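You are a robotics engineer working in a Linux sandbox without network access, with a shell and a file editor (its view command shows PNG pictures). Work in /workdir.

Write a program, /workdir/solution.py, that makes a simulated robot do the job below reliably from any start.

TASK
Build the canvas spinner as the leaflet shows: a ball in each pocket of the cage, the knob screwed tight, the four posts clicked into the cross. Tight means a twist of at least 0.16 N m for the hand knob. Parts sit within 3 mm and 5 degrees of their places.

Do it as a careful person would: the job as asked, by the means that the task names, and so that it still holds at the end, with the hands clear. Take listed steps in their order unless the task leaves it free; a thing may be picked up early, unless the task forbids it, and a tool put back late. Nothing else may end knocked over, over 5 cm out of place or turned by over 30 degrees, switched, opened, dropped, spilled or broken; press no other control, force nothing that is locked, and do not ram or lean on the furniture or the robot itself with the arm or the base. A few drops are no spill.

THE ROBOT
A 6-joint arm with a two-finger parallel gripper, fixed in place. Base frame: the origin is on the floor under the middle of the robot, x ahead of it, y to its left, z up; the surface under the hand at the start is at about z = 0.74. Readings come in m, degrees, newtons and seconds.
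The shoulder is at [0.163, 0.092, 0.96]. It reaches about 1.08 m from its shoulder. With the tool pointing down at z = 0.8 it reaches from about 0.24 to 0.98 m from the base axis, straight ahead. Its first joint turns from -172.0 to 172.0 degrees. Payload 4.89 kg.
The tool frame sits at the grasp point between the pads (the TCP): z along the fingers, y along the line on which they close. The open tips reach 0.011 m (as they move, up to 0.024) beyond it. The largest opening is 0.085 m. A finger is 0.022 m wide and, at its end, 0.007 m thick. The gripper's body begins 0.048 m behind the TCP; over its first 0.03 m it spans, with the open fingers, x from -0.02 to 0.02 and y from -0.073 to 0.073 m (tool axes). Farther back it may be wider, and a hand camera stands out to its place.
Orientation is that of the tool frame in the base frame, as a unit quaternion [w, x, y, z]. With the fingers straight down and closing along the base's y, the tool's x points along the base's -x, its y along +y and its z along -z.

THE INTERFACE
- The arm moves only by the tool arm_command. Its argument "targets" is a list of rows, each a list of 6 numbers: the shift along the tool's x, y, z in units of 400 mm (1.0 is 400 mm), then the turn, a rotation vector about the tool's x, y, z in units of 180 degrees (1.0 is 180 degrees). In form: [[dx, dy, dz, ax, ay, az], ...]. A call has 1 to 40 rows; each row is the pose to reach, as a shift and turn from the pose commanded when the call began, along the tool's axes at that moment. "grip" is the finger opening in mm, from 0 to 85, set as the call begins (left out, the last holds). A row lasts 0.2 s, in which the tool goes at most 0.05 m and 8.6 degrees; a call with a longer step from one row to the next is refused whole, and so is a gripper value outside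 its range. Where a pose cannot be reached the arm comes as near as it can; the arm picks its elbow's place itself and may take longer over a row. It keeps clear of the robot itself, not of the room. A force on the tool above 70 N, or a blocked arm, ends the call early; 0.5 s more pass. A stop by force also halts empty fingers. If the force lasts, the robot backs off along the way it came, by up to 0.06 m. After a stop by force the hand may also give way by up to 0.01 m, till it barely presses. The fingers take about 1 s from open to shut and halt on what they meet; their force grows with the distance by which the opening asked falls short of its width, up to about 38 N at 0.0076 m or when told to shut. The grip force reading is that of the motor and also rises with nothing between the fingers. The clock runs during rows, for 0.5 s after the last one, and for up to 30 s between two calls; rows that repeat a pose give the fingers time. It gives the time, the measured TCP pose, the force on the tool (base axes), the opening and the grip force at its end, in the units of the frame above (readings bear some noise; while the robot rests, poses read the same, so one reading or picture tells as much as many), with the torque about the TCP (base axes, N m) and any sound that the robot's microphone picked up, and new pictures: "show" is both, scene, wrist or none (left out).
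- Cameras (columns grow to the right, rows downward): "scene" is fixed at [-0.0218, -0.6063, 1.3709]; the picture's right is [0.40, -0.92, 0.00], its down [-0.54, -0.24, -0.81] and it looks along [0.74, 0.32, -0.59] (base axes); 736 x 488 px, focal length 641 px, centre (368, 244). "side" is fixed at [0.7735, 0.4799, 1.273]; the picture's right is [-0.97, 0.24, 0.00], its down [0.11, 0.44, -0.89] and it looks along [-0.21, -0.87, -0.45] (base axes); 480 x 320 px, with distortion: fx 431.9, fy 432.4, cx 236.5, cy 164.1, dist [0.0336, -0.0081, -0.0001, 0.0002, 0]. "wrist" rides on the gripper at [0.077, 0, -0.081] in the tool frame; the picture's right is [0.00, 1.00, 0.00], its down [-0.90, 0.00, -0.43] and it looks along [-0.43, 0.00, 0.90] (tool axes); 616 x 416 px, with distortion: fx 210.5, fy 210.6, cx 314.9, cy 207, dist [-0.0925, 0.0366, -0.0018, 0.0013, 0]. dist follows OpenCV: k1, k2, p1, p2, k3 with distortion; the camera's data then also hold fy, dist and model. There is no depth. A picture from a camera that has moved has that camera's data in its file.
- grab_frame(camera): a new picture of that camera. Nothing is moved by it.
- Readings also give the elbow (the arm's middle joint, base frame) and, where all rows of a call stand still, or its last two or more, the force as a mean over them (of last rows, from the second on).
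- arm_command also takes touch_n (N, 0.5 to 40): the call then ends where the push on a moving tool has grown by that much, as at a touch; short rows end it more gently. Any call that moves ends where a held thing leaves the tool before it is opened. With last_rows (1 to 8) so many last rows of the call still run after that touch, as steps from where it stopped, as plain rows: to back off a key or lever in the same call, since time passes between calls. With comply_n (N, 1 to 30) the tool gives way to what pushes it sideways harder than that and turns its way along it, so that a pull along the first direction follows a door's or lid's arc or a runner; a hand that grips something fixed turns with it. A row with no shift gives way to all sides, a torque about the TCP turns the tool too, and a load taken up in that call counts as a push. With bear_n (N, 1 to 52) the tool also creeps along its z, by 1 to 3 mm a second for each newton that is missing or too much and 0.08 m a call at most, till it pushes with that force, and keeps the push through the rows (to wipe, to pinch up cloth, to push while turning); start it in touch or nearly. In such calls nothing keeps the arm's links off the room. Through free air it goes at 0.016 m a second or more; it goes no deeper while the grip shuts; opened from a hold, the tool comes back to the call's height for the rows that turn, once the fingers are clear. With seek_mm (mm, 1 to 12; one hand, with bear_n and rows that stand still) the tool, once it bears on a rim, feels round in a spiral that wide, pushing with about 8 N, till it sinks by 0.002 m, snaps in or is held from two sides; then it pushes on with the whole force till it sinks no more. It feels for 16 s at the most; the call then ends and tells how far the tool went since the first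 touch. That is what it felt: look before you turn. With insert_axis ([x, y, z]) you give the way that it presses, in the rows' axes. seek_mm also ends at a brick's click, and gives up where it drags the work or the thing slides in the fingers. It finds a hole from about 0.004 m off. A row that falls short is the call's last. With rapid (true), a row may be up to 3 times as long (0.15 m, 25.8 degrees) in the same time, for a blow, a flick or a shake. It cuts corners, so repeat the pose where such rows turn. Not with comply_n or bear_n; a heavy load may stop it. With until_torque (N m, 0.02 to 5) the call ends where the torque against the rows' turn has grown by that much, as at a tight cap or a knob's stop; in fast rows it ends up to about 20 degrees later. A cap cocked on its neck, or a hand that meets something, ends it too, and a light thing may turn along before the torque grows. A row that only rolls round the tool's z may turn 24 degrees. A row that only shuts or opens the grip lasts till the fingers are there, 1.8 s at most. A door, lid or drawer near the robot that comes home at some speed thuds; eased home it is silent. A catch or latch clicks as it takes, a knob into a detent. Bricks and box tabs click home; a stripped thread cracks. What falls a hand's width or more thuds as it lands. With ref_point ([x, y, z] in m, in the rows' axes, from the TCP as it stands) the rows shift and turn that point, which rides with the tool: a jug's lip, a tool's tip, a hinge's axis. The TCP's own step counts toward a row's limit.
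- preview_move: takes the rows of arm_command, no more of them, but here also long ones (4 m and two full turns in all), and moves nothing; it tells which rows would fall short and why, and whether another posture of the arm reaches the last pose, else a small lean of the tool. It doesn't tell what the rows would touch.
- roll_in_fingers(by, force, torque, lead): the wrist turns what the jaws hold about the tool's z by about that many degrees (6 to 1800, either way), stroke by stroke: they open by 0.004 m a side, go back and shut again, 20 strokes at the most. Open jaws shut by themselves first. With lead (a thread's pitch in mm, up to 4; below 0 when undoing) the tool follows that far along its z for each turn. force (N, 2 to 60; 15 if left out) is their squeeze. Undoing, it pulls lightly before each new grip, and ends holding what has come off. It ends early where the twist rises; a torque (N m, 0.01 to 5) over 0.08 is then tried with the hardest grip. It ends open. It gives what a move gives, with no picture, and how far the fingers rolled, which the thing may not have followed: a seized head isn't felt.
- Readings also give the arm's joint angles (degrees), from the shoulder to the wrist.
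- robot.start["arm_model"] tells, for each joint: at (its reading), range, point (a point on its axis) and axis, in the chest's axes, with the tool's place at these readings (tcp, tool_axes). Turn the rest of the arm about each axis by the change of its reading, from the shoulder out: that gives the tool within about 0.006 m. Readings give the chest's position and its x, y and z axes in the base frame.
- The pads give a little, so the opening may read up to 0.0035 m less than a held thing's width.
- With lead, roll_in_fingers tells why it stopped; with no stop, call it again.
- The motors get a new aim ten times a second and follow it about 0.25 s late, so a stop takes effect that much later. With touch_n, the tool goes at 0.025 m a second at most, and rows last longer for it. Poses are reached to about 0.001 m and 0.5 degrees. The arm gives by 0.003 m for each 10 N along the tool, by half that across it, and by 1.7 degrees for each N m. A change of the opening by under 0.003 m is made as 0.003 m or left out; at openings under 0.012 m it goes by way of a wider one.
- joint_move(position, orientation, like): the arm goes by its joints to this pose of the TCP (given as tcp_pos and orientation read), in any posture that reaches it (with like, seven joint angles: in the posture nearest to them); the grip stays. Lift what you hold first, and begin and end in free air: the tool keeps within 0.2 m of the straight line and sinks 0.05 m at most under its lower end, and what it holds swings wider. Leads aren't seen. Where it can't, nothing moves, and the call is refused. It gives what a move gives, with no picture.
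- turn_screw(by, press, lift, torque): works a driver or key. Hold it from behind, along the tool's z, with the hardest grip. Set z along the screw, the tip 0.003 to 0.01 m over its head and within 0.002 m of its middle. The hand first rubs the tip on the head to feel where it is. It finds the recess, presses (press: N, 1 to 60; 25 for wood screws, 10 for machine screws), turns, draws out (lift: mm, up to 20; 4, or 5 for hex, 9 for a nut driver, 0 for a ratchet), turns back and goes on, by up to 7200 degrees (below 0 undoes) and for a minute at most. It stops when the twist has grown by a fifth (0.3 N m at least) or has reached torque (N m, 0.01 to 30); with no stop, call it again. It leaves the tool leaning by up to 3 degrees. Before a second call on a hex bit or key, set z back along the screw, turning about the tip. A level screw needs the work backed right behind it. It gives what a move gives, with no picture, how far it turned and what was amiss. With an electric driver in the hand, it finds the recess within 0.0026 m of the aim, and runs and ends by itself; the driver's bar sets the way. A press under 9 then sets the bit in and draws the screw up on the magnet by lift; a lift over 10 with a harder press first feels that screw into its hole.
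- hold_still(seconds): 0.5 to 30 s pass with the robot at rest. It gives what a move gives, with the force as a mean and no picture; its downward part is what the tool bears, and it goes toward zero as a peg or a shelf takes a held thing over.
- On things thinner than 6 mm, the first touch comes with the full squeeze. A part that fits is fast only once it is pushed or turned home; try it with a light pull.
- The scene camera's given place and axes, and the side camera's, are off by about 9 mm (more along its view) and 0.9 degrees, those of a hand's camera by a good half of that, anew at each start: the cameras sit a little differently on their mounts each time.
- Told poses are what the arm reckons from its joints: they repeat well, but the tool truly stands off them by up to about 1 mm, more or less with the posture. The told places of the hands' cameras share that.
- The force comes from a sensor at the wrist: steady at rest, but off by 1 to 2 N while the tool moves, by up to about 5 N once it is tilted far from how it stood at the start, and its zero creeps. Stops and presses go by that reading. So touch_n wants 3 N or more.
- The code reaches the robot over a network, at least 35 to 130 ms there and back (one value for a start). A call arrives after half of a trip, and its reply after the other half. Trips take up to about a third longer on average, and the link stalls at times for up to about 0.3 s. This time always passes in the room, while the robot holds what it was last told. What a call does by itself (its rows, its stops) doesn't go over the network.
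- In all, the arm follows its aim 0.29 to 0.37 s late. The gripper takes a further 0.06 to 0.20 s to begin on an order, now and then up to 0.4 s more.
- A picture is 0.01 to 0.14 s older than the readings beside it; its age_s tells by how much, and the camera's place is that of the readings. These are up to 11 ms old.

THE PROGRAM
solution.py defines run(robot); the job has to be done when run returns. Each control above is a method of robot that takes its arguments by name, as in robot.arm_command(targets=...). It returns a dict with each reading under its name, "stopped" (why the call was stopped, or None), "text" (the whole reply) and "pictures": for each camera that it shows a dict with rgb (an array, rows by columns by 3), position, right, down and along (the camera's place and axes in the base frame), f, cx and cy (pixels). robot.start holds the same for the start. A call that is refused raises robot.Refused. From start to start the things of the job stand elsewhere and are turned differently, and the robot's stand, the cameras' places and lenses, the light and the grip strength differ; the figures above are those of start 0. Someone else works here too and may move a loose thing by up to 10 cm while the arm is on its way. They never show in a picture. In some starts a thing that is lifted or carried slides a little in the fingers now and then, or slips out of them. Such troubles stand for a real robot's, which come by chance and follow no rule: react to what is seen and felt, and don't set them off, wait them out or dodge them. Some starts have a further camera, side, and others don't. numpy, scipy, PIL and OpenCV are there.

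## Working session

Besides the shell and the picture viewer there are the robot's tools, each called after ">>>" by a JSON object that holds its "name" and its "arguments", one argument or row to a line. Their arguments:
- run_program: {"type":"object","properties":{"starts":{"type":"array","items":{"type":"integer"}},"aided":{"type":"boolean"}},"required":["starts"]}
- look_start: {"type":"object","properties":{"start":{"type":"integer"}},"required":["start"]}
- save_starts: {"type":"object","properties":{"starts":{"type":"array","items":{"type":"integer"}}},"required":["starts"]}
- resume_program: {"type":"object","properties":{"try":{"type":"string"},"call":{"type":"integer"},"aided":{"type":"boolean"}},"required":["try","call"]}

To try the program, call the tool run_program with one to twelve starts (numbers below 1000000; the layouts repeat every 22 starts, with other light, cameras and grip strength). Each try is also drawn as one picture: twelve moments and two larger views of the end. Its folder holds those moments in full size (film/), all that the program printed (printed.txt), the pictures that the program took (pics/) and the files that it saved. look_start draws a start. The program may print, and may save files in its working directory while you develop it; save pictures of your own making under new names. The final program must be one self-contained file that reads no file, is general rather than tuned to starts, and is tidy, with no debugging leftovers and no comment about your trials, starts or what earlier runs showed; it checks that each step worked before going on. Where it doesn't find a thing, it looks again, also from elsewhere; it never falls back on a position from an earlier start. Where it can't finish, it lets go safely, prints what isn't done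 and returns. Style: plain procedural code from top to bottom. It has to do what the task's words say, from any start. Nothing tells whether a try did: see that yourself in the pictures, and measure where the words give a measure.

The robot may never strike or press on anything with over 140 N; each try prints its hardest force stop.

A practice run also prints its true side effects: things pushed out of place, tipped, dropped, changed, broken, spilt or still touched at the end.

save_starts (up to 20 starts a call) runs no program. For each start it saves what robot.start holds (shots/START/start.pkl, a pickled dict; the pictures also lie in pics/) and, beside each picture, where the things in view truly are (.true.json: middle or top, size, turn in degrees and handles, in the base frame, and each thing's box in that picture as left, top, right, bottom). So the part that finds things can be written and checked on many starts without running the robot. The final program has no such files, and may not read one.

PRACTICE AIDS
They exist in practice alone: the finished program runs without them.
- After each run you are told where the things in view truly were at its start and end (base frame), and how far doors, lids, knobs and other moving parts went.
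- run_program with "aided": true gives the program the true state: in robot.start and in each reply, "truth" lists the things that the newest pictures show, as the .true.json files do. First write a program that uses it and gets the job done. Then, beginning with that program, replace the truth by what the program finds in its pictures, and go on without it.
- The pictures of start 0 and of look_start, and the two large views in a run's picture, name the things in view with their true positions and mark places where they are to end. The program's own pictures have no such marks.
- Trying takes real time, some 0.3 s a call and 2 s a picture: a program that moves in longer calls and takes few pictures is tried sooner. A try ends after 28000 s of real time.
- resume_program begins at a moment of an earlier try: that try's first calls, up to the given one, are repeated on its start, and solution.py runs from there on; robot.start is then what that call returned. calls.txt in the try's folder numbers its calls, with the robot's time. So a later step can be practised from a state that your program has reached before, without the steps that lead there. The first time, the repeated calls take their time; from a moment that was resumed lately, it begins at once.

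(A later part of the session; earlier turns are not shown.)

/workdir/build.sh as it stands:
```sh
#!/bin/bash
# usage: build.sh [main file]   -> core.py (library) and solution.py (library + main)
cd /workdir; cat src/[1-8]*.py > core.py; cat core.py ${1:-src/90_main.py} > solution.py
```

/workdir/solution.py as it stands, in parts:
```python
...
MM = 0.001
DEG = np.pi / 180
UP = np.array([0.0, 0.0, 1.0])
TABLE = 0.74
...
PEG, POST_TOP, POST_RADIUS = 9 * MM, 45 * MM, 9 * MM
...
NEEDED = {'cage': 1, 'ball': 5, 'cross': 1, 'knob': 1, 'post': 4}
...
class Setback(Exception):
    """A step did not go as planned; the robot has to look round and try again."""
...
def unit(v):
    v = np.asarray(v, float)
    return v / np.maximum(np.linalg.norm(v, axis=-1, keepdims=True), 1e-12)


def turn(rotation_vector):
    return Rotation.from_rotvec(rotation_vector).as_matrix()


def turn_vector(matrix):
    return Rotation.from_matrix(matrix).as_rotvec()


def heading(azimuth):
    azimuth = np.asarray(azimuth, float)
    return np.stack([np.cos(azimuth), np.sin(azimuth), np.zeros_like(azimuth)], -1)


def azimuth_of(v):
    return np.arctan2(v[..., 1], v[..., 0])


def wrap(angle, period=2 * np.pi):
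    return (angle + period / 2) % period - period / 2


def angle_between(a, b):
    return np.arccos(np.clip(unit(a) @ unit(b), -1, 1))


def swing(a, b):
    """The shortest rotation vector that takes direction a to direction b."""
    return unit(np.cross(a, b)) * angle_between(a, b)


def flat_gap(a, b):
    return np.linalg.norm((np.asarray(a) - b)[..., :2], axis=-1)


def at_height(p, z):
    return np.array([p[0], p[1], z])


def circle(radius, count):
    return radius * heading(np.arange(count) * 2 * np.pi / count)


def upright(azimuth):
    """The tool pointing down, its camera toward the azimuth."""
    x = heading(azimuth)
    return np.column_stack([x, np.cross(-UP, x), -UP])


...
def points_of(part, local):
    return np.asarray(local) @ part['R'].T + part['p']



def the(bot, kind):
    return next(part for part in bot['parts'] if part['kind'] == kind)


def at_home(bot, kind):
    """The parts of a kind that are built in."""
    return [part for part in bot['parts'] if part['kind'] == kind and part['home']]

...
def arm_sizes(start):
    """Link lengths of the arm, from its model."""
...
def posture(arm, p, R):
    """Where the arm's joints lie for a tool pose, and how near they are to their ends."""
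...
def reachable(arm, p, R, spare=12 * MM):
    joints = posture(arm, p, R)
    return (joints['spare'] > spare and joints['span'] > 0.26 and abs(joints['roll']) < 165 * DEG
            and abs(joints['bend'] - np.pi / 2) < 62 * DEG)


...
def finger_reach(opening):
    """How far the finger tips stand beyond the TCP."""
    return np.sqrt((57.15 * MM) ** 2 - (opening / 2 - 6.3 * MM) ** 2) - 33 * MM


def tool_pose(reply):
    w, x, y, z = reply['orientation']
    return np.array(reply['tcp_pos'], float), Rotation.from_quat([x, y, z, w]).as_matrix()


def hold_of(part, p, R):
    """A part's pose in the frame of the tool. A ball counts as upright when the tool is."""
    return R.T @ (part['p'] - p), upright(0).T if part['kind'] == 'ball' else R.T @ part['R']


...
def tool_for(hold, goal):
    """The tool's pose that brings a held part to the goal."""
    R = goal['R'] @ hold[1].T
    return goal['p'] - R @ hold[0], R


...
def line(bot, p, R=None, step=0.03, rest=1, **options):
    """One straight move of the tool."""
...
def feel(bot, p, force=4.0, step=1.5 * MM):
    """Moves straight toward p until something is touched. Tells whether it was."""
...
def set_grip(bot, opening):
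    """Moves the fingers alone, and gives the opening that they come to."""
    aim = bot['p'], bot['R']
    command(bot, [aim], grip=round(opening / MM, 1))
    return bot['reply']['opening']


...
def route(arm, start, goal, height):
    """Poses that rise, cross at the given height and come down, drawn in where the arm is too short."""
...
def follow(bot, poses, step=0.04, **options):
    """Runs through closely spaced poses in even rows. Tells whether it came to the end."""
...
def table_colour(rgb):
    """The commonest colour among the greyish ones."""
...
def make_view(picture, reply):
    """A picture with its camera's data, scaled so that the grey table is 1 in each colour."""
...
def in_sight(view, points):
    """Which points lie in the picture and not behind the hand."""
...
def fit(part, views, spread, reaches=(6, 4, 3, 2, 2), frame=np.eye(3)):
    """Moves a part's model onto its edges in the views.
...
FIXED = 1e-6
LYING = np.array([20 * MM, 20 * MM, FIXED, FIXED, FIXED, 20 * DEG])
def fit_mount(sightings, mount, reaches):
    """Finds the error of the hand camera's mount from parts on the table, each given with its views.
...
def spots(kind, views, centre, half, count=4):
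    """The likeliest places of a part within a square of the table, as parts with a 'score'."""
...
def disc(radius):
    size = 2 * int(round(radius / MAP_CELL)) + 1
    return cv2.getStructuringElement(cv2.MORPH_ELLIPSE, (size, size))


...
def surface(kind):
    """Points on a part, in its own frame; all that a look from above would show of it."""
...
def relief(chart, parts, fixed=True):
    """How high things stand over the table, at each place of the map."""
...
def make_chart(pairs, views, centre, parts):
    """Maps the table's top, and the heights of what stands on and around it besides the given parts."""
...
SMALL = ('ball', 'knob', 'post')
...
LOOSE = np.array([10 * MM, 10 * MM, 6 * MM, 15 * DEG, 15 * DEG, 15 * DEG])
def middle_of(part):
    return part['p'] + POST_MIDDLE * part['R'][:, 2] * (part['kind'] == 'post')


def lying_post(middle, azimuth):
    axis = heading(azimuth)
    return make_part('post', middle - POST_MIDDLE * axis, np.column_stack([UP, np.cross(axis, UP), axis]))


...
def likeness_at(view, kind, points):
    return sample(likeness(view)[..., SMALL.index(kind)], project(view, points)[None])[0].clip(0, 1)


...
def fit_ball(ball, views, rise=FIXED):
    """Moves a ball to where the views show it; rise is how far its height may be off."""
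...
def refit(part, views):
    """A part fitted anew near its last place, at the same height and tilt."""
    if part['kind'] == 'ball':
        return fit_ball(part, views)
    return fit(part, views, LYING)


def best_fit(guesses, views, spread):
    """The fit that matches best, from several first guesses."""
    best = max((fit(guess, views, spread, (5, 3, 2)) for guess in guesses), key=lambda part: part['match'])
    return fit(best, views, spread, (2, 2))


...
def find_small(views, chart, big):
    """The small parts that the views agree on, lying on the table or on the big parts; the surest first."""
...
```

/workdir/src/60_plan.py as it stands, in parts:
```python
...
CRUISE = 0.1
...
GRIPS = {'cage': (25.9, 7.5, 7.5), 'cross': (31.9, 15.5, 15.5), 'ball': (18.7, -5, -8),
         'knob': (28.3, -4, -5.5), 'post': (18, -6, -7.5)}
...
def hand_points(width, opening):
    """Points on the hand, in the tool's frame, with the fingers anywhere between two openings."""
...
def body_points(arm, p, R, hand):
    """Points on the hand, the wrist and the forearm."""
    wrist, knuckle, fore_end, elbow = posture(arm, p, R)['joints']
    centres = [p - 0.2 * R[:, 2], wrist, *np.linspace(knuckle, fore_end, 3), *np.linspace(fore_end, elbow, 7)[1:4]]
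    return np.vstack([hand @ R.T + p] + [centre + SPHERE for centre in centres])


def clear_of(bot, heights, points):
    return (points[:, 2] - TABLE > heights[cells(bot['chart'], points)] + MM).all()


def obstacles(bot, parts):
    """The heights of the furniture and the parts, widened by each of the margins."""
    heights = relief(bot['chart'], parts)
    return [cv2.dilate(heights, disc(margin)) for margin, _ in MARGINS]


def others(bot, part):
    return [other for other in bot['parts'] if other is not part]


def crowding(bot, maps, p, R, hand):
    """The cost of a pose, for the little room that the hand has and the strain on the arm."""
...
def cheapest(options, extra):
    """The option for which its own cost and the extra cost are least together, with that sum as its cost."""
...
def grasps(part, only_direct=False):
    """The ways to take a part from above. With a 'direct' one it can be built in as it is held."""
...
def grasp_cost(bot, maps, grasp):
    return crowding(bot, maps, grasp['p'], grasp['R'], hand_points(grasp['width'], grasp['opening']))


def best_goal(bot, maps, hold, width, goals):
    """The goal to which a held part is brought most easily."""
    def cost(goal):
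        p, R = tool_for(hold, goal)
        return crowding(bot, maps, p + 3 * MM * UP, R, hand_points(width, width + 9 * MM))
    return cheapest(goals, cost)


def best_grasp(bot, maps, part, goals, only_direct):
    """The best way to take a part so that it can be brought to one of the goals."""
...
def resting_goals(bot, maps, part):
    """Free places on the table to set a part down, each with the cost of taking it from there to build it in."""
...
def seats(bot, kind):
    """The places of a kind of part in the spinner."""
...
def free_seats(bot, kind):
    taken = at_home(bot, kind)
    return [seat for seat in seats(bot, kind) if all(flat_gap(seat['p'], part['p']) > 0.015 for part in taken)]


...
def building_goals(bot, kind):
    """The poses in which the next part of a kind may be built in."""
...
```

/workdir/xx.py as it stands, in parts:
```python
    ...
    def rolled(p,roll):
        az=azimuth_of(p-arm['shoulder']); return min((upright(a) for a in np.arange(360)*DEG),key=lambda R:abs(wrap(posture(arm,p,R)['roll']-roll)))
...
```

View /workdir/v/a.png

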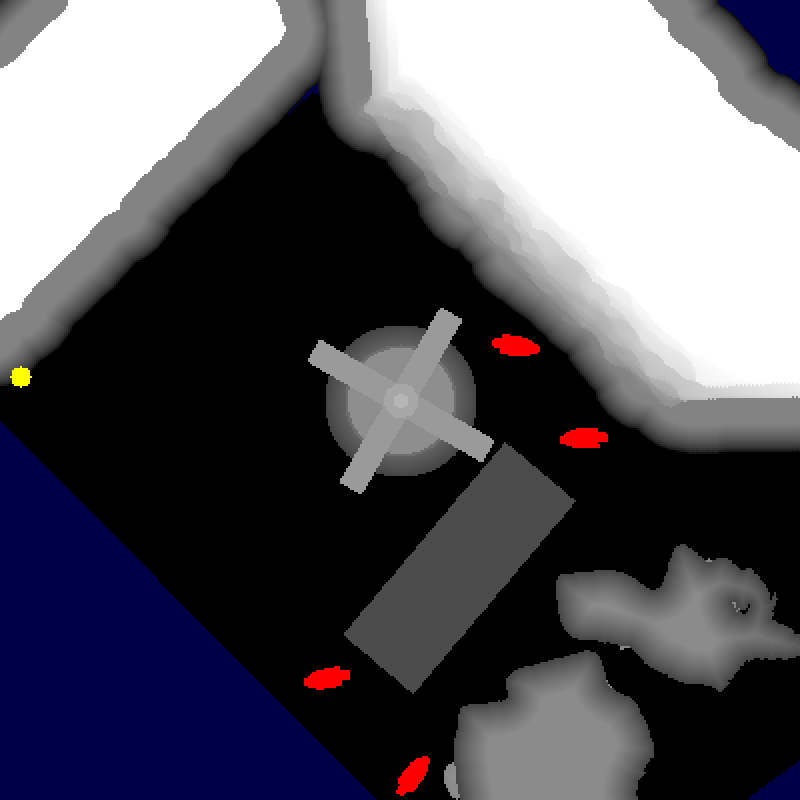

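```bash
cd /workdir; cat >> src/60_plan.py <<'E'


def plan_pick(bot, part, goals):
    """The best way to take a part: for building it in, or for setting it down where it is easier to take."""
    kind = part['kind']
    maps = obstacles(bot, others(bot, part))
    direct = dict(best_grasp(bot, maps, part, goals, True), part=part, goals=goals, aside=False)
    if kind not in ('knob', 'post'):
        return direct
    later = obstacles(bot, others(bot, part) + free_seats(bot, kind))
    hard = cheapest(grasps(part, True), lambda grasp: grasp_cost(bot, later, grasp))['cost']
    if hard < 3.5:
        return direct
    rests = resting_goals(bot, later, part)
    aside = dict(best_grasp(bot, maps, part, rests, False), part=part, goals=rests, aside=True)
    return aside if aside['cost'] + 1 < hard else direct
E
cat > src/70_track.py <<'E'


# ---------------------------------------------------------------- getting about

def load_points(bot):
    """Points on the hand and on what it holds, in the tool's frame."""
    opening = round(bot['reply']['opening'] + 4 * MM, 2)
    points = hand_points(opening, opening)
    if bot['held']:
        points = np.vstack([points, surface(bot['held']['kind'])[::15] @ bot['hold'][1].T + bot['hold'][0]])
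    return points


def go_to(bot, p, R, **options):
    """Travels to a pose, high enough to pass over all that is known to stand in the way."""
    load = load_points(bot)
    poses = route(bot['arm'], (bot['p'], bot['R']), (p, R), TABLE + CRUISE)
    if bot['chart']:
        heights = cv2.dilate(relief(bot['chart'], others(bot, bot['held'])), disc(14 * MM))
        heights = np.maximum(heights + 8 * MM, CRUISE - 8 * MM)
        for height in np.arange(CRUISE, 0.42, 0.01):
            poses = route(bot['arm'], (bot['p'], bot['R']), (p, R), TABLE + height)
            if all(clear_of(bot, heights, body_points(bot['arm'], *pose, load)) for pose in poses[20:80:2]):
                break
    if not follow(bot, poses, 0.025 if bot['held'] else 0.04, **options):
        raise Setback('the arm was stopped on its way: ' + bot['reply']['stopped'])


def go_over(bot, p, R, **options):
    """Travels to the cruising height over a pose."""
    go_to(bot, at_height(p, TABLE + CRUISE - (load_points(bot) @ R[2]).min()), R, **options)


def rise(bot, height=CRUISE + 0.03):
    """Goes straight up, unless the hand is that high already."""
    if bot['p'][2] < TABLE + height:
        line(bot, at_height(bot['p'], TABLE + height), step=0.015)


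def within_reach(bot, p, radius):
    out = (p - bot['arm']['shoulder']) * [1, 1, 0]
    return bot['arm']['shoulder'] * [1, 1, 0] + unit(out) * np.clip(np.linalg.norm(out), 0.42, radius)


def look_round(bot, centre, height, offset, shifts=(0.0,)):
    """Views down on a place from four sides; offset moves the hand toward its camera, shifts move it sideways."""
    rolls = np.array([-135, -45, 45, 135]) * DEG
    views = []
    for roll in rolls if posture(bot['arm'], bot['p'], bot['R'])['roll'] < 0 else rolls[::-1]:
        R = rolled(bot['arm'], centre, roll)
        for shift in shifts:
            p = at_height(centre, TABLE + height) + offset * R[:, 0] + shift * R[:, 1]
            while posture(bot['arm'], p, R)['spare'] < 12 * MM:
                p -= 0.01 * unit(p * [1, 1, 0])
            while bot['chart'] and not clear_of(bot, cv2.dilate(bot['chart']['fixed'], disc(0.02)) + 0.01,
                                                body_points(bot['arm'], p, R, load_points(bot))):
                p += 0.01 * unit(UP - p * [1, 1, 0])
            go_to(bot, p, R)
            views.append(look(bot))
    return views


# ---------------------------------------------------------------- knowing where things are

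YAWS = {'foot': [0], 'board': [0], 'cage': [0, 18, 36, 54], 'cross': [0, 11, 22, 34, 45, 56, 68, 79]}
SETTLED = np.array([1.5 * MM, 1.5 * MM, FIXED, FIXED, FIXED, 20 * DEG])


def yawed(part):
    return [dict(part, R=turn(yaw * DEG * UP) @ part['R']) for yaw in YAWS[part['kind']]]


def find_big(kind, views, centre, half=0.5):
    """A big part that lies loose, or None."""
    for spot in spots(kind, views, centre, half, 2):
        guesses = yawed(spot) if kind == 'cage' else [spot]
        part = best_fit(guesses, views, LYING)
        if part['match'] < 0.6 and kind in GRIPS:
            part = best_fit([dict(guess, p=guess['p'] + 8 * MM * UP) for guess in guesses], views, 2 * LOOSE)
        if part['match'] > 0.55 and part['count'] > 50:
            return part
    return None


def first_look(bot, middle):
    """Looks over the table round a place. Where the big parts are there, learns the camera's mount and the map."""
    high = look_round(bot, middle, 0.42, 0.0, (-0.035, 0.035))
    rough = [spots(kind, high, middle, 0.5, 1)[0] for kind in ('cage', 'cross', 'board')]
    rough = [(part, high) for part in rough if part['score'] > 0.55]
    if len(rough) < 2:
        return None
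    bot['mount'] = fit_mount(rough, bot['mount'], (10, 8, 6, 4, 3, 2))[0]
    foot = find_big('foot', high, middle)
    if not foot:
        return None
    ring = look_round(bot, foot['p'], 0.24, 0.08)
    big = {kind: find_big(kind, ring, foot['p']) for kind in ('foot', 'cage', 'cross', 'board')}
    if not (big['foot'] and big['cage'] and big['cross']):
        return None
    bot['parts'] = [part for part in big.values() if part]
    bot['chart'] = make_chart(list(zip(high[::2], high[1::2])), high + ring, foot['p'], bot['parts'])
    near = look_round(bot, big['cross']['p'], CRUISE + 0.015, 0.0)
    sightings = [(big['cage'], high + ring), (big['cross'], high + ring),
                 (find_big('cross', near, big['cross']['p'], 0.2), near)]
    bot['mount'] = fit_mount([s for s in sightings if s[0]], bot['mount'], (4, 3, 2, 2))[0]
    return ring


def survey(bot, start):
    """Finds the parts: first where the scene camera shows them, then all round the robot."""
    scene = make_view(start['pictures']['scene'], start)
    seen = [spots(kind, [scene], np.zeros(3), 1.15, 1)[0]['p'] for kind in ('foot', 'cage', 'cross', 'board')]
    ahead = azimuth_of(bot['p'])
    for middle in [np.median(seen, 0), *seen, *heading(ahead + np.radians([0, 45, 90, -45, -90]))]:
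        ring = first_look(bot, within_reach(bot, middle, 0.66))
        if ring:
            return take_stock(bot, ring, 'cage')
    raise Setback('the foot, the cage and the cross were not all found')


def move_spinner(bot, foot, carrier=None):
    """Takes over a new place of the foot, and a new turn of the cage or the cross with what it carries."""
    shift = foot['p'] - the(bot, 'foot')['p']
    for part in bot['parts']:
        if part['home']:
            part['p'] = part['p'] + shift
    if carrier:
        old = the(bot, carrier['kind'])
        kind = {'cage': 'ball', 'cross': 'post'}[old['kind']]
        change = turn(wrap(azimuth_of(carrier['R'][:, 0]) - azimuth_of(old['R'][:, 0]), 2 * np.pi / NEEDED[kind]) * UP)
        for part in at_home(bot, kind):
            part['p'] = carrier['p'] + change @ (part['p'] - old['p'])
        old.update(p=carrier['p'], R=change @ old['R'])


def follow_spinner(bot, views):
    """Fits the foot, and what is uppermost on it, anew. Tells whether they are still about where they were."""
    foot = fit(the(bot, 'foot'), views, LYING, (5, 3, 2, 2))
    if foot['match'] < 0.55 or foot['count'] < 15:
        return False
    shift = foot['p'] - the(bot, 'foot')['p']
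    for top in (at_home(bot, 'cross') or at_home(bot, 'cage')):
        top = dict(top, p=top['p'] + shift)
        best = fit(top, views, SETTLED, (4, 3, 2, 2))
        if best['match'] < 0.7:
            best = max(best, best_fit(yawed(top), views, SETTLED), key=lambda part: part['match'])
        move_spinner(bot, foot, best)
        return best['match'] > 0.5
    move_spinner(bot, foot)
    return True


def sitting(seat, views):
    """The part that the views show at a seat of the spinner, or None."""
    kind = seat['kind']
    if kind == 'ball':
        ball = fit_ball(seat, views)
        return seat if ball['match'] > 0.5 and flat_gap(ball['p'], seat['p']) < 4 * MM else None
    if kind in SMALL:
        points = seat['p'] + {'post': circle(5 * MM, 12) + 0.03 * UP, 'knob': circle(10 * MM, 12)}[kind]
        return seat if np.mean([likeness_at(view, kind, points).mean() for view in views]) > 0.7 else None
    part = best_fit(yawed(seat), views, SETTLED)
    return part if part['match'] > 0.6 and flat_gap(part['p'], seat['p']) < 3 * MM else None


def check_seats(bot, views, kind):
    """Brings the list of built-in parts of a kind in line with the views."""
    for seat in seats(bot, kind):
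        usable = [view for view in views if kind not in SMALL or in_sight(view, middle_of(seat) + circle(0.01, 6)).all()]
        if usable:
            known = [part for part in at_home(bot, kind) if flat_gap(part['p'], seat['p']) < 0.015]
            seen = sitting(seat, usable)
            if seen:
                seen = [dict(seen, home=True, fast=any(part.get('fast') for part in known))]
            bot['parts'] = [part for part in bot['parts'] if all(part is not k for k in known)] + (seen or [])


def take_stock(bot, views, kind):
    """Finds the spinner and the loose parts anew; kind is what is being built in."""
    centre = np.mean([view['tool'][0] for view in views], 0)
    foot = find_big('foot', views, centre)
    if foot:
        move_spinner(bot, foot)
        the(bot, 'foot').update(home=True, fast=True)
        follow_spinner(bot, views)
    if bot['held']:
        return
    if foot:
        check_seats(bot, views, kind)
    parts = [part for part in bot['parts'] if part['home'] or flat_gap(part['p'], centre) > 0.4]
    for big in 'board', 'cage', 'cross':
        part = None if at_home(bot, big) else find_big(big, views, centre)
        if part:
            parts = [other for other in parts if other['kind'] != big] + [part]
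        else:
            parts += [other for other in bot['parts'] if other['kind'] == big == 'board' and flat_gap(other['p'], centre) <= 0.4]
    for part in find_small(views, bot['chart'], [part for part in parts if part['kind'] not in SMALL]):
        wanted = len(at_home(bot, part['kind'])) < NEEDED[part['kind']]
        taken = [middle_of(other) for other in parts if other['kind'] in SMALL] + [the(bot, 'foot')['p']]
        if wanted and flat_gap(taken, middle_of(part)).min() > 0.016:
            part['sure'] *= 0.6 ** (flat_gap(bot['false'], middle_of(part)) < 8 * MM).sum()
            parts.append(part)
    bot['parts'] = parts
E
cat > src/80_steps.py <<'E'


# ---------------------------------------------------------------- taking and setting down

SURE = {'cage': 0.6, 'cross': 0.6, 'ball': 0.6, 'knob': 0.6, 'post': 0.5, 'board': 0.6}
# How far a held part may have slid: along the tool's x, y and z, and round them.
SLIDE = np.array([3 * MM, 0.3 * MM, 3 * MM, 0.3 * DEG, 4 * DEG, 0.3 * DEG])
SEARCH = np.vstack([np.zeros(3), circle(0.8 * MM, 6), circle(1.55 * MM, 12)])


def look_at(bot, part):
    """Fits a loose part and its neighbours to a near view."""
    views = [look(bot)]
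    seen = refit(part, views)
    if part['kind'] == 'post' and abs(part['R'][2, 2]) < 0.01:
        seen = best_fit([seen, lying_post(middle_of(seen), azimuth_of(-seen['R'][:, 2]))], views, LYING)
    if seen['match'] < SURE[part['kind']] or seen['count'] < 15:
        bot['false'].append(middle_of(part))
        raise Setback('the %s is not where it was seen' % part['kind'])
    part.update(seen)
    for other in others(bot, part):
        if not other['home'] and flat_gap(other['p'], part['p']) < (0.2 if other['kind'] == 'board' else 0.07):
            seen = refit(other, views)
            if seen['match'] > 0.7 and seen['count'] > 30:
                other.update(seen)


def pick_up(bot, plan):
    """Takes a part as planned, guided by a near look."""
    part = plan['part']
    go_over(bot, plan['p'], plan['R'], grip=round(plan['opening'] / MM))
    look_at(bot, part)
    grasp = best_grasp(bot, obstacles(bot, others(bot, part)), part, plan['goals'], not plan['aside'])
    if grasp['cost'] == np.inf:
        return
    go_over(bot, grasp['p'], grasp['R'], grip=round(grasp['opening'] / MM))
    if feel(bot, grasp['p'], step=3 * MM):
        if bot['p'][2] > grasp['p'][2] + 2.5 * MM:
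            raise Setback('the fingers met something over the %s' % part['kind'])
        line(bot, bot['p'] + MM * UP)
    seen = refit(part, [look(bot)])
    if np.linalg.norm(middle_of(seen) - middle_of(part)) > 4 * MM or seen['match'] < SURE[part['kind']] - 0.2:
        raise Setback('the %s has moved' % part['kind'])
    if abs(set_grip(bot, 0) - grasp['width']) > 2.5 * MM:
        raise Setback('the fingers did not close on the %s' % part['kind'])
    p, R = tool_pose(bot['reply'])
    side = R[:, 1]
    part['p'] = part['p'] - side * ((grasp['centre'] - p) @ side)
    bot.update(held=part, hold=hold_of(part, p, R), width=grasp['width'], origin=dict(part))
    line(bot, bot['p'] + 0.02 * UP, step=0.008)
    check_hold(bot)


def check_hold(bot):
    if abs(bot['reply']['opening'] - bot['width']) > 3 * MM:
        raise Setback('the %s slipped out of the fingers' % bot['held']['kind'])


def look_at_held(bot, view):
    """Measures how the held part sits in the fingers."""
    check_hold(bot)
    part = bot['held']
    if part['kind'] == 'ball':
        return
    spread = SLIDE.copy()
    if part['kind'] in ('cage', 'cross'):
        spread[5] = 5 * DEG
    seen = fit(part, [view], spread, (10, 6, 4, 3, 2, 2), view['tool'][1])
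    if seen['match'] < 0.4:
        raise Setback('the %s is not seen in the fingers' % part['kind'])
    part.update(seen)
    bot['hold'] = hold_of(part, *view['tool'])


def pose_for(bot, goals):
    """The best of the goals for the held part, and the tool's pose for it."""
    goal = best_goal(bot, obstacles(bot, others(bot, bot['held'])), bot['hold'], bot['width'], goals)
    if goal['cost'] == np.inf:
        raise Setback('there is no room for the %s as it is held' % bot['held']['kind'])
    return (goal, *tool_for(bot['hold'], goal))


def let_go(bot):
    """Opens the fingers a little and takes the hand up and away."""
    bot['held'] = None
    set_grip(bot, min(0.085, bot['reply']['opening'] + 9 * MM))
    line(bot, bot['p'] + 0.02 * UP, step=0.008)
    rise(bot)


def set_down(bot, goals):
    """Sets the held part down on a free place, or else where it came from."""
    part = bot['held']
    maps = obstacles(bot, others(bot, part))
    if best_goal(bot, maps, bot['hold'], bot['width'], goals)['cost'] == np.inf:
        goal, (p, R) = bot['origin'], tool_for(bot['hold'], bot['origin'])
    else:
        goal, p, R = pose_for(bot, goals)
    go_over(bot, p, R)
    feel(bot, p - 2 * MM * UP, step=2 * MM)
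    check_hold(bot)
    if bot['p'][2] > p[2] + 0.012:
        raise Setback('the place for the %s is not free' % part['kind'])
    let_go(bot)
    part.update(p=goal['p'], R=goal['R'])


# ---------------------------------------------------------------- building

def line_up(bot, goal):
    """Looks at the spinner and at the held part, and gives the tool's pose that seats the part."""
    kind = bot['held']['kind']
    view = look(bot)
    look_at_held(bot, view)
    view['in the way'] = [part for part in view['in the way'] if part['home']] + [dict(bot['held'])]
    if not follow_spinner(bot, [view]):
        raise Setback('the spinner is not where it was seen')
    seat = min(seats(bot, kind), key=lambda seat: flat_gap(seat['p'], goal['p']))
    return tool_for(bot['hold'], dict(goal, p=seat['p']))


def lower(bot, p, slack):
    """Lowers the held part to its seat, feeling round for the way in where it is stopped short."""
    for offset in SEARCH:
        line(bot, at_height(p + offset, bot['p'][2] + 1.5 * MM))
        touched = feel(bot, p + offset - 4 * MM * UP, 3.0, MM)
        check_hold(bot)
        if not touched:
            break
        if bot['p'][2] < p[2] + slack:
            return
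    raise Setback('the %s did not go into its place' % bot['held']['kind'])


def press(bot, most):
    """Pushes down till a click is heard, then eases off. Tells whether it clicked."""
    bot['sounds'].clear()
    rest = line(bot, bot['p'], rest=2)['mean force'][2]
    top, sunk = bot['p'][2], 0.0
    while not any(bot['sounds']) and sunk < 0.03:
        reply = line(bot, bot['p'] - 1.5 * MM * UP, rest=2)
        sunk += 1.5 * MM
        if reply['stopped'] or reply['mean force'][2] - rest > most or bot['p'][2] < top - 4.5 * MM:
            break
    clicked = any('snap' in sound or 'click' in sound for sound in bot['sounds'])
    if not bot['reply']['stopped']:
        line(bot, bot['p'] + sunk * UP, step=4 * MM, rest=2)
    return clicked


def screw_down(bot):
    """Turns the knob between the fingers till it is tight. Tells whether it is."""
    bot['held'] = None
    for _ in range(6):
        reply = note_reply(bot, bot['robot'].roll_in_fingers(by=720, force=15, torque=0.21, lead=1.25))
        stop = reply['stopped'] or ''
        if 'torque asked for' in stop and abs(reply['fingers rolled']) < 30:
            return True
        if (stop and 'twist' not in stop) or bot['p'][2] - finger_reach(0.028) < TABLE + 66 * MM:
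            break
    return False


def inspect(bot, kind):
    """Looks down on the spinner to see which parts of a kind are in their places."""
    foot = the(bot, 'foot')['p']
    R = upright(azimuth_of(turn(-swing(-UP, bot['R'][:, 2])) @ bot['R'][:, 0]))
    if not reachable(bot['arm'], at_height(foot, TABLE + 0.17) - 0.04 * R[:, 0], R):
        R = rolled(bot['arm'], foot, 0.0)
    go_to(bot, at_height(foot, TABLE + 0.17) - 0.04 * R[:, 0], R)
    views = [look(bot)]
    if not follow_spinner(bot, views):
        raise Setback('the spinner is not where it was seen')
    count = len(at_home(bot, kind))
    check_seats(bot, views, kind)
    if len(at_home(bot, kind)) < count:
        raise Setback('a %s is not in its place' % kind)


def build_in(bot, goals):
    """Brings the held part to its seat, makes it fast and checks the result."""
    part = bot['held']
    kind = part['kind']
    goal, p, R = pose_for(bot, goals)
    go_over(bot, p, R)
    p, R = line_up(bot, goal)
    if np.linalg.norm(turn_vector(R @ bot['R'].T)) > 3 * DEG or flat_gap(p, bot['p']) > 5 * MM:
        go_over(bot, p, R)
        p, R = line_up(bot, goal)
    if kind == 'knob':
        if angle_between(R[:, 2], -UP) > 5 * DEG or flat_gap(p, goal['p']) > 2 * MM:
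            raise Setback('the knob sits askew in the fingers')
    line(bot, at_height(p, bot['p'][2]), R)
    if kind == 'post':
        if feel(bot, p + (PEG + 8 * MM) * UP, step=3 * MM):
            raise Setback('the post met something over its hole')
        p, R = line_up(bot, goal)
        line(bot, at_height(p, bot['p'][2]), R)
    lower(bot, p, {'knob': 2 * MM, 'post': 4 * MM}.get(kind, 9 * MM))
    seat = min(seats(bot, kind), key=lambda seat: flat_gap(seat['p'], part['p']))
    part['fast'] = screw_down(bot) if kind == 'knob' else kind != 'post' or press(bot, 50)
    let_go(bot)
    part.update(p=seat['p'], R=turn(azimuth_of(part['R'][:, 0]) * UP), home=True)
    inspect(bot, kind)


def make_fast(bot, part):
    """Tightens the knob, or presses a post home, that sits in its place but is not yet fast."""
    maps = obstacles(bot, others(bot, part))
    if part['kind'] == 'knob':
        width, tip = GRIPS['knob'][0] * MM, at_height(part['p'], TABLE + 72 * MM)
    else:
        width, tip = 0.0, part['p'] + POST_TOP * UP
    poses = [{'p': tip + finger_reach(width) * UP, 'R': upright(azimuth), 'cost': 0} for azimuth in range(6)]
    pose = cheapest(poses, lambda pose: crowding(bot, maps, pose['p'], pose['R'], hand_points(width, 1.5 * width)))
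    if pose['cost'] == np.inf:
        raise Setback('there is no room over the %s' % part['kind'])
    go_over(bot, pose['p'], pose['R'], grip=round(1.5 * width / MM))
    before = part['p']
    if not follow_spinner(bot, [look(bot)]):
        raise Setback('the spinner is not where it was seen')
    p = pose['p'] + part['p'] - before
    line(bot, at_height(p, bot['p'][2]))
    if part['kind'] == 'knob':
        part['fast'] = not feel(bot, p) and screw_down(bot)
    elif feel(bot, p - 3 * MM * UP):
        clicked = press(bot, 55)
        part['fast'] = clicked or bot['p'][2] < p[2] + 2 * MM
    let_go(bot)
    if not part['fast']:
        raise Setback('the %s is not fast' % part['kind'])


def next_plan(bot, kind):
    """Which loose part to take next and how: awkward ones are first set down where they are easier to take."""
    goals = building_goals(bot, kind)
    loose = sorted((part for part in bot['parts'] if part['kind'] == kind and not part['home']),
                   key=lambda part: -part.get('sure', 1))
    plans = [plan_pick(bot, part, goals) for part in loose[:NEEDED[kind] - len(at_home(bot, kind))]]
    plans = [plan for plan in plans if plan['cost'] < np.inf]
    if not plans:
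        raise Setback('no %s is seen that the hand can take' % kind)
    return min(plans, key=lambda plan: plan['cost'] - 6 * plan['aside'] - 8 * plan['part'].get('sure', 1))


def advance(bot, kind):
    """Does the next thing that is needed for a kind of part."""
    slack = [part for part in at_home(bot, kind) if kind in ('knob', 'post') and not part['fast']]
    if bot['held']:
        build_in(bot, building_goals(bot, kind))
    elif slack:
        make_fast(bot, slack[0])
    else:
        plan = next_plan(bot, kind)
        pick_up(bot, plan)
        if bot['held']:
            (set_down if plan['aside'] else build_in)(bot, plan['goals'])


def done(bot, kind):
    return sum(kind not in ('knob', 'post') or part['fast'] for part in at_home(bot, kind)) >= NEEDED[kind]


def free_hand(bot):
    """Sets down what the hand holds, on a free place."""
    part = bot['held']
    set_down(bot, resting_goals(bot, obstacles(bot, others(bot, part)), part))


def recover(bot, kind, setbacks):
    """Takes the hand up and looks round again; after several setbacks in a row, also from other places."""
    if bot['held'] and abs(bot['reply']['opening'] - bot['width']) > 3 * MM:
        bot['parts'] = others(bot, bot['held'])
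        bot['held'] = None
    if not bot['held'] and bot['reply']['grasp_force'] > 5:
        set_grip(bot, min(0.085, bot['reply']['opening'] + 9 * MM))
    rise(bot)
    foot = the(bot, 'foot')['p']
    if bot['held']:
        take_stock(bot, look_round(bot, foot, 0.24, -0.05), kind)
        if setbacks < 2 and flat_gap(foot, the(bot, 'foot')['p']) > 3 * MM:
            return
        free_hand(bot)
    if setbacks > 2:
        foot = within_reach(bot, foot + 0.22 * heading(azimuth_of(foot) + setbacks * np.pi / 2), 0.8)
    set_grip(bot, 0.085)
    take_stock(bot, look_round(bot, foot, 0.24, 0.08), kind)
E
cat > src/90_main.py <<'E'


def build(bot, kind):
    """Builds in all parts of one kind. Tells whether that worked."""
    setbacks = 0
    for _ in range(8 + 6 * NEEDED[kind]):
        count = len(at_home(bot, kind))
        try:
            if setbacks > bot['handled']:
                bot['handled'] = setbacks
                recover(bot, kind, setbacks)
            if not done(bot, kind):
                advance(bot, kind)
            if done(bot, kind):
                return True
            if len(at_home(bot, kind)) > count:
                setbacks = bot['handled'] = 0
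        except (Setback, bot['robot'].Refused) as reason:
            print('Setback:', reason)
            setbacks += 1
            if setbacks > 8:
                break
    return False


def run(robot):
    bot = {'robot': robot, 'arm': arm_sizes(robot.start), 'mount': np.zeros(6), 'chart': None, 'parts': [],
           'held': None, 'sounds': [], 'false': [np.zeros(3)], 'handled': 0}
    note_reply(bot, robot.start)
    left = list(NEEDED)
    try:
        survey(bot, robot.start)
        while left and build(bot, left[0]):
            left.pop(0)
            bot['handled'] = 0
        if bot['held']:
            free_hand(bot)
    except (Setback, robot.Refused) as reason:
        print('Setback:', reason)
    rise(bot, 0.22)
    print('Not done: ' + ', '.join(left) if left else 'The spinner is built.')
E
cat > dbg.py <<'E'


# ======== development hooks
import pickle, sys, time, traceback
np.set_printoptions(precision=4, suppress=True, linewidth=200)
LOGF = open('log.txt', 'w'); NV = [0]; BOT = []
NAMES = {'ball': 'steel ball', 'post': 'canvas post', 'knob': 'hand knob', 'cage': 'ball cage', 'cross': 'spinner cross', 'foot': 'spinner foot', 'board': 'parts board'}
def log(*a):
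    print('%4d %6.1f' % (NCALL[0], BOT[0]['reply']['t'] if BOT and 'reply' in BOT[0] else 0), *a, file=LOGF, flush=True)
NCALL = [0]; TRUTH = [[]]
_note = note_reply
def note_reply(bot, reply, aim=None):
    if not BOT: BOT.append(bot)
    else: NCALL[0] += 1
    if reply.get('pictures') and 'truth' in reply: TRUTH[0] = reply['truth']
    r = _note(bot, reply, aim)
    if reply.get('heard') or (reply.get('stopped') and 'as was asked' not in reply['stopped']): log('  !', reply.get('heard'), (reply.get('stopped') or '')[:160], reply['tcp_pos'], reply['opening'], reply.get('fingers rolled', ''))
    return r
def err(part):
    c = points_of(part, [0, 0, {'post': .0225, 'cage': .0085, 'cross': .012, 'foot': .038, 'board': .0065}.get(part['kind'], 0)])
    T = [t for t in TRUTH[0] if t['name'] == NAMES[part['kind']]]
    if not T: return ''
    t = min(T, key=lambda t: np.linalg.norm(t['centre'] - c))
    return 'e%s t%s' % (((c - t['centre']) * 1000).round(1), t['tilt'])
def desc(p): return '%s m%.2f/%d %s' % (p['kind'], p.get('match', 0), p.get('count', 0), err(p))
_look = look
def look(bot):
    v = _look(bot); NV[0] += 1; v['n'] = NV[0]
    pickle.dump((dict({k: x for k, x in v.items() if k != 'rgb'}, white=table_colour(bot['reply']['pictures']['wrist']['rgb'].astype(np.float32)), raw=bot['reply']['pictures']['wrist']['rgb'], truth=TRUTH[0], call=NCALL[0]), [dict(p) for p in bot['parts']]), open('v%03d.pkl' % NV[0], 'wb'))
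    return v
def dump(bot, name):
    st = {k: v for k, v in bot.items() if k not in ('robot', 'reply', 'chart')}
    pickle.dump(st, open(name, 'wb'))
def hook(name, after=None, before=None):
    f = globals()[name]
    def g(*a, **k):
        if before: before(*a, **k)
        try: r = f(*a, **k)
        except Setback as e:
            if not getattr(e, 'logged', 0): log('SETBACK in', name, e, 'view', NV[0], BOT[0]['reply']['tcp_pos'], BOT[0]['reply']['opening']); e.logged = 1
            raise
        if after: after(r, *a, **k)
        return r
    globals()[name] = g
LAST = {}
def _keepfit(r, part, *a, **k): LAST[part['kind']] = r
hook('fit', _keepfit); hook('fit_ball', _keepfit)
def _stock(r, bot, views, kind):
    log('stock v%d' % NV[0], ' '.join('%s%s%s' % (p['kind'][:2], 'H' if p['home'] else '', '%.2f' % p.get('sure', p.get('match', 0))) for p in bot['parts']), 'foot', the(bot, 'foot')['p'])
    pickle.dump(bot['chart'], open('chart.pkl', 'wb'))
hook('take_stock', _stock)
hook('first_look', lambda r, bot, m: log('first_look', m, bool(r), (bot['mount'] * 1000).round(1)))
hook('advance', before=lambda bot, kind: dump(bot, 's%03d.pkl' % NCALL[0]))
hook('next_plan', lambda r, bot, kind: log('PLAN', kind, middle_of(r['part']), 'cost %.1f' % r['cost'], 'aside' * r['aside'], 'w%.0f tilt %.0f' % (r['width'] / MM, angle_between(r['R'][:, 2], -UP) / DEG)))
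hook('look_at', lambda r, bot, part: log(' near v%d' % NV[0], desc(part)))
hook('pick_up', lambda r, bot, plan: log(' picked v%d' % NV[0], desc(LAST[plan['part']['kind']]), 'op', bot['reply']['opening'], bot['reply']['grasp_force'], '' if bot['held'] else 'NOT'))
H0 = []
hook('look_at_held', lambda r, bot, v: log(' held v%d' % NV[0], desc(bot['held']), 'slid', ((bot['hold'][0] - H0[-1][0]) * 1000).round(1), (turn_vector(bot['hold'][1] @ H0[-1][1].T) / DEG).round(1)), lambda bot, v: H0.append(bot['hold']))
hook('follow_spinner', lambda r, bot, v: log(' spinner v%d' % NV[0], r, desc(LAST['foot']), *[desc(LAST[p['kind']]) for p in (at_home(bot, 'cross') or at_home(bot, 'cage'))]))
C0 = []
hook('lower', lambda r, bot, p, s: log(' lowered tries', (NCALL[0] - C0[-1]) // 2, 'off', ((bot['p'] - p) * 1000).round(1)), lambda *a: C0.append(NCALL[0]))
hook('press', lambda r, bot, m: log(' pressed', r, 'steps', NCALL[0] - C0[-1] - 2), lambda *a: C0.append(NCALL[0]))
hook('screw_down', lambda r, bot: log(' screwed', r, bot['reply']['tcp_pos']))
hook('check_seats', lambda r, bot, v, kind: log(' seats', kind, len(at_home(bot, kind)), *[err(p) for p in at_home(bot, kind)][-1:]))
hook('sitting', lambda r, seat, v: seat['kind'] == 'ball' and 0.25 < LAST['ball']['match'] < .8 and log('  pocket', bool(r), desc(LAST['ball'])))
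for _n in 'go_to set_down build_in make_fast inspect line_up check_hold pose_for recover'.split(): hook(_n)
_run = run
def run(robot):
    try: _run(robot)
    finally: log('END cpu %.0f' % time.process_time(), 'views', NV[0])
E
cat > mk.sh <<'E'
#!/bin/bash
cd /workdir; cat src/90_main.py dbg.py $1 > xx.py; ./build.sh xx.py; python -c "import ast;ast.parse(open('solution.py').read())"; python -m pyflakes solution.py 2>/dev/null | head
E
chmod +x mk.sh; ./mk.sh; df -h . | tail -1; du -sh runs
```

```text
/dev/vda        252G  3.0G   79G   4% /
740M	runs
```

>>> {"name": "run_program", "arguments": {
  "starts": [8],
  "aided": true
}}

```text
start 8: the program ran to its end; ended at 2168 s after 771 calls; force stops 0; side effects: none; picture: runs/012_start8/film.png
truly, at the start (base frame, m): spinner foot middle [0.461, 0.403, 0.778], turned 5.0 degrees; ball cage middle [0.291, 0.576, 0.748], turned 0.0 degrees; spinner cross middle [0.29, 0.372, 0.752], turned 45.0 degrees; steel ball middle [0.495, 0.551, 0.749], turned -110.0 degrees; steel ball middle [0.535, 0.529, 0.749], turned -177.0 degrees; steel ball middle [0.605, 0.512, 0.749], turned 95.0 degrees; steel ball middle [0.614, 0.305, 0.749], turned -70.0 degrees; steel ball middle [0.667, 0.353, 0.762], turned 103.0 degrees; hand knob middle [0.698, 0.636, 0.747], turned -26.0 degrees; canvas post middle [0.673, 0.277, 0.749], turned 47.0 degrees; canvas post middle [0.549, 0.621, 0.749], turned 144.0 degrees; canvas post middle [0.423, 0.62, 0.749], turned 176.0 degrees; canvas post middle [0.479, 0.622, 0.749], turned -14.0 degrees; parts board middle [0.678, 0.459, 0.746], turned 0.0 degrees
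truly, at the end (base frame, m): spinner foot middle [0.461, 0.403, 0.778], turned 5.0 degrees; ball cage middle [0.461, 0.403, 0.77], turned -18.0 degrees; spinner cross middle [0.461, 0.403, 0.793], turned -180.0 degrees; steel ball middle [0.473, 0.365, 0.771], turned -152.0 degrees; steel ball middle [0.501, 0.404, 0.771], turned 81.0 degrees; steel ball middle [0.429, 0.38, 0.771], turned -109.0 degrees; steel ball middle [0.473, 0.442, 0.771], turned 69.0 degrees; hand knob middle [0.461, 0.403, 0.813], turned -14.0 degrees; canvas post middle [0.461, 0.317, 0.808], turned -35.0 degrees; canvas post middle [0.461, 0.489, 0.808], turned 115.0 degrees; canvas post middle [0.375, 0.402, 0.808], turned 113.0 degrees; canvas post middle [0.547, 0.403, 0.808], turned -20.0 degrees; parts board middle [0.678, 0.459, 0.746], turned 0.0 degrees; spinner leaflet middle [0.48, 0.786, 0.873], turned 0.0 degrees
Setback: the spinner is not where it was seen
Setback: the spinner is not where it was seen
Setback: the spinner is not where it was seen
Setback: the spinner is not where it was seen
Setback: the spinner is not where it was seen
Setback: the spinner is not where it was seen
Setback: the spinner is not where it was seen
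Setback: the spinner is not where it was seen
Setback: the spinner is not where it was seen
Setback: the spinner is not where it was seen
Setback: the spinner is not where it was seen
Setback: the spinner is not where it was seen
Setback: the spinner is not where it was seen
Setback: the spinner is not where it was seen
The spinner is built.
```

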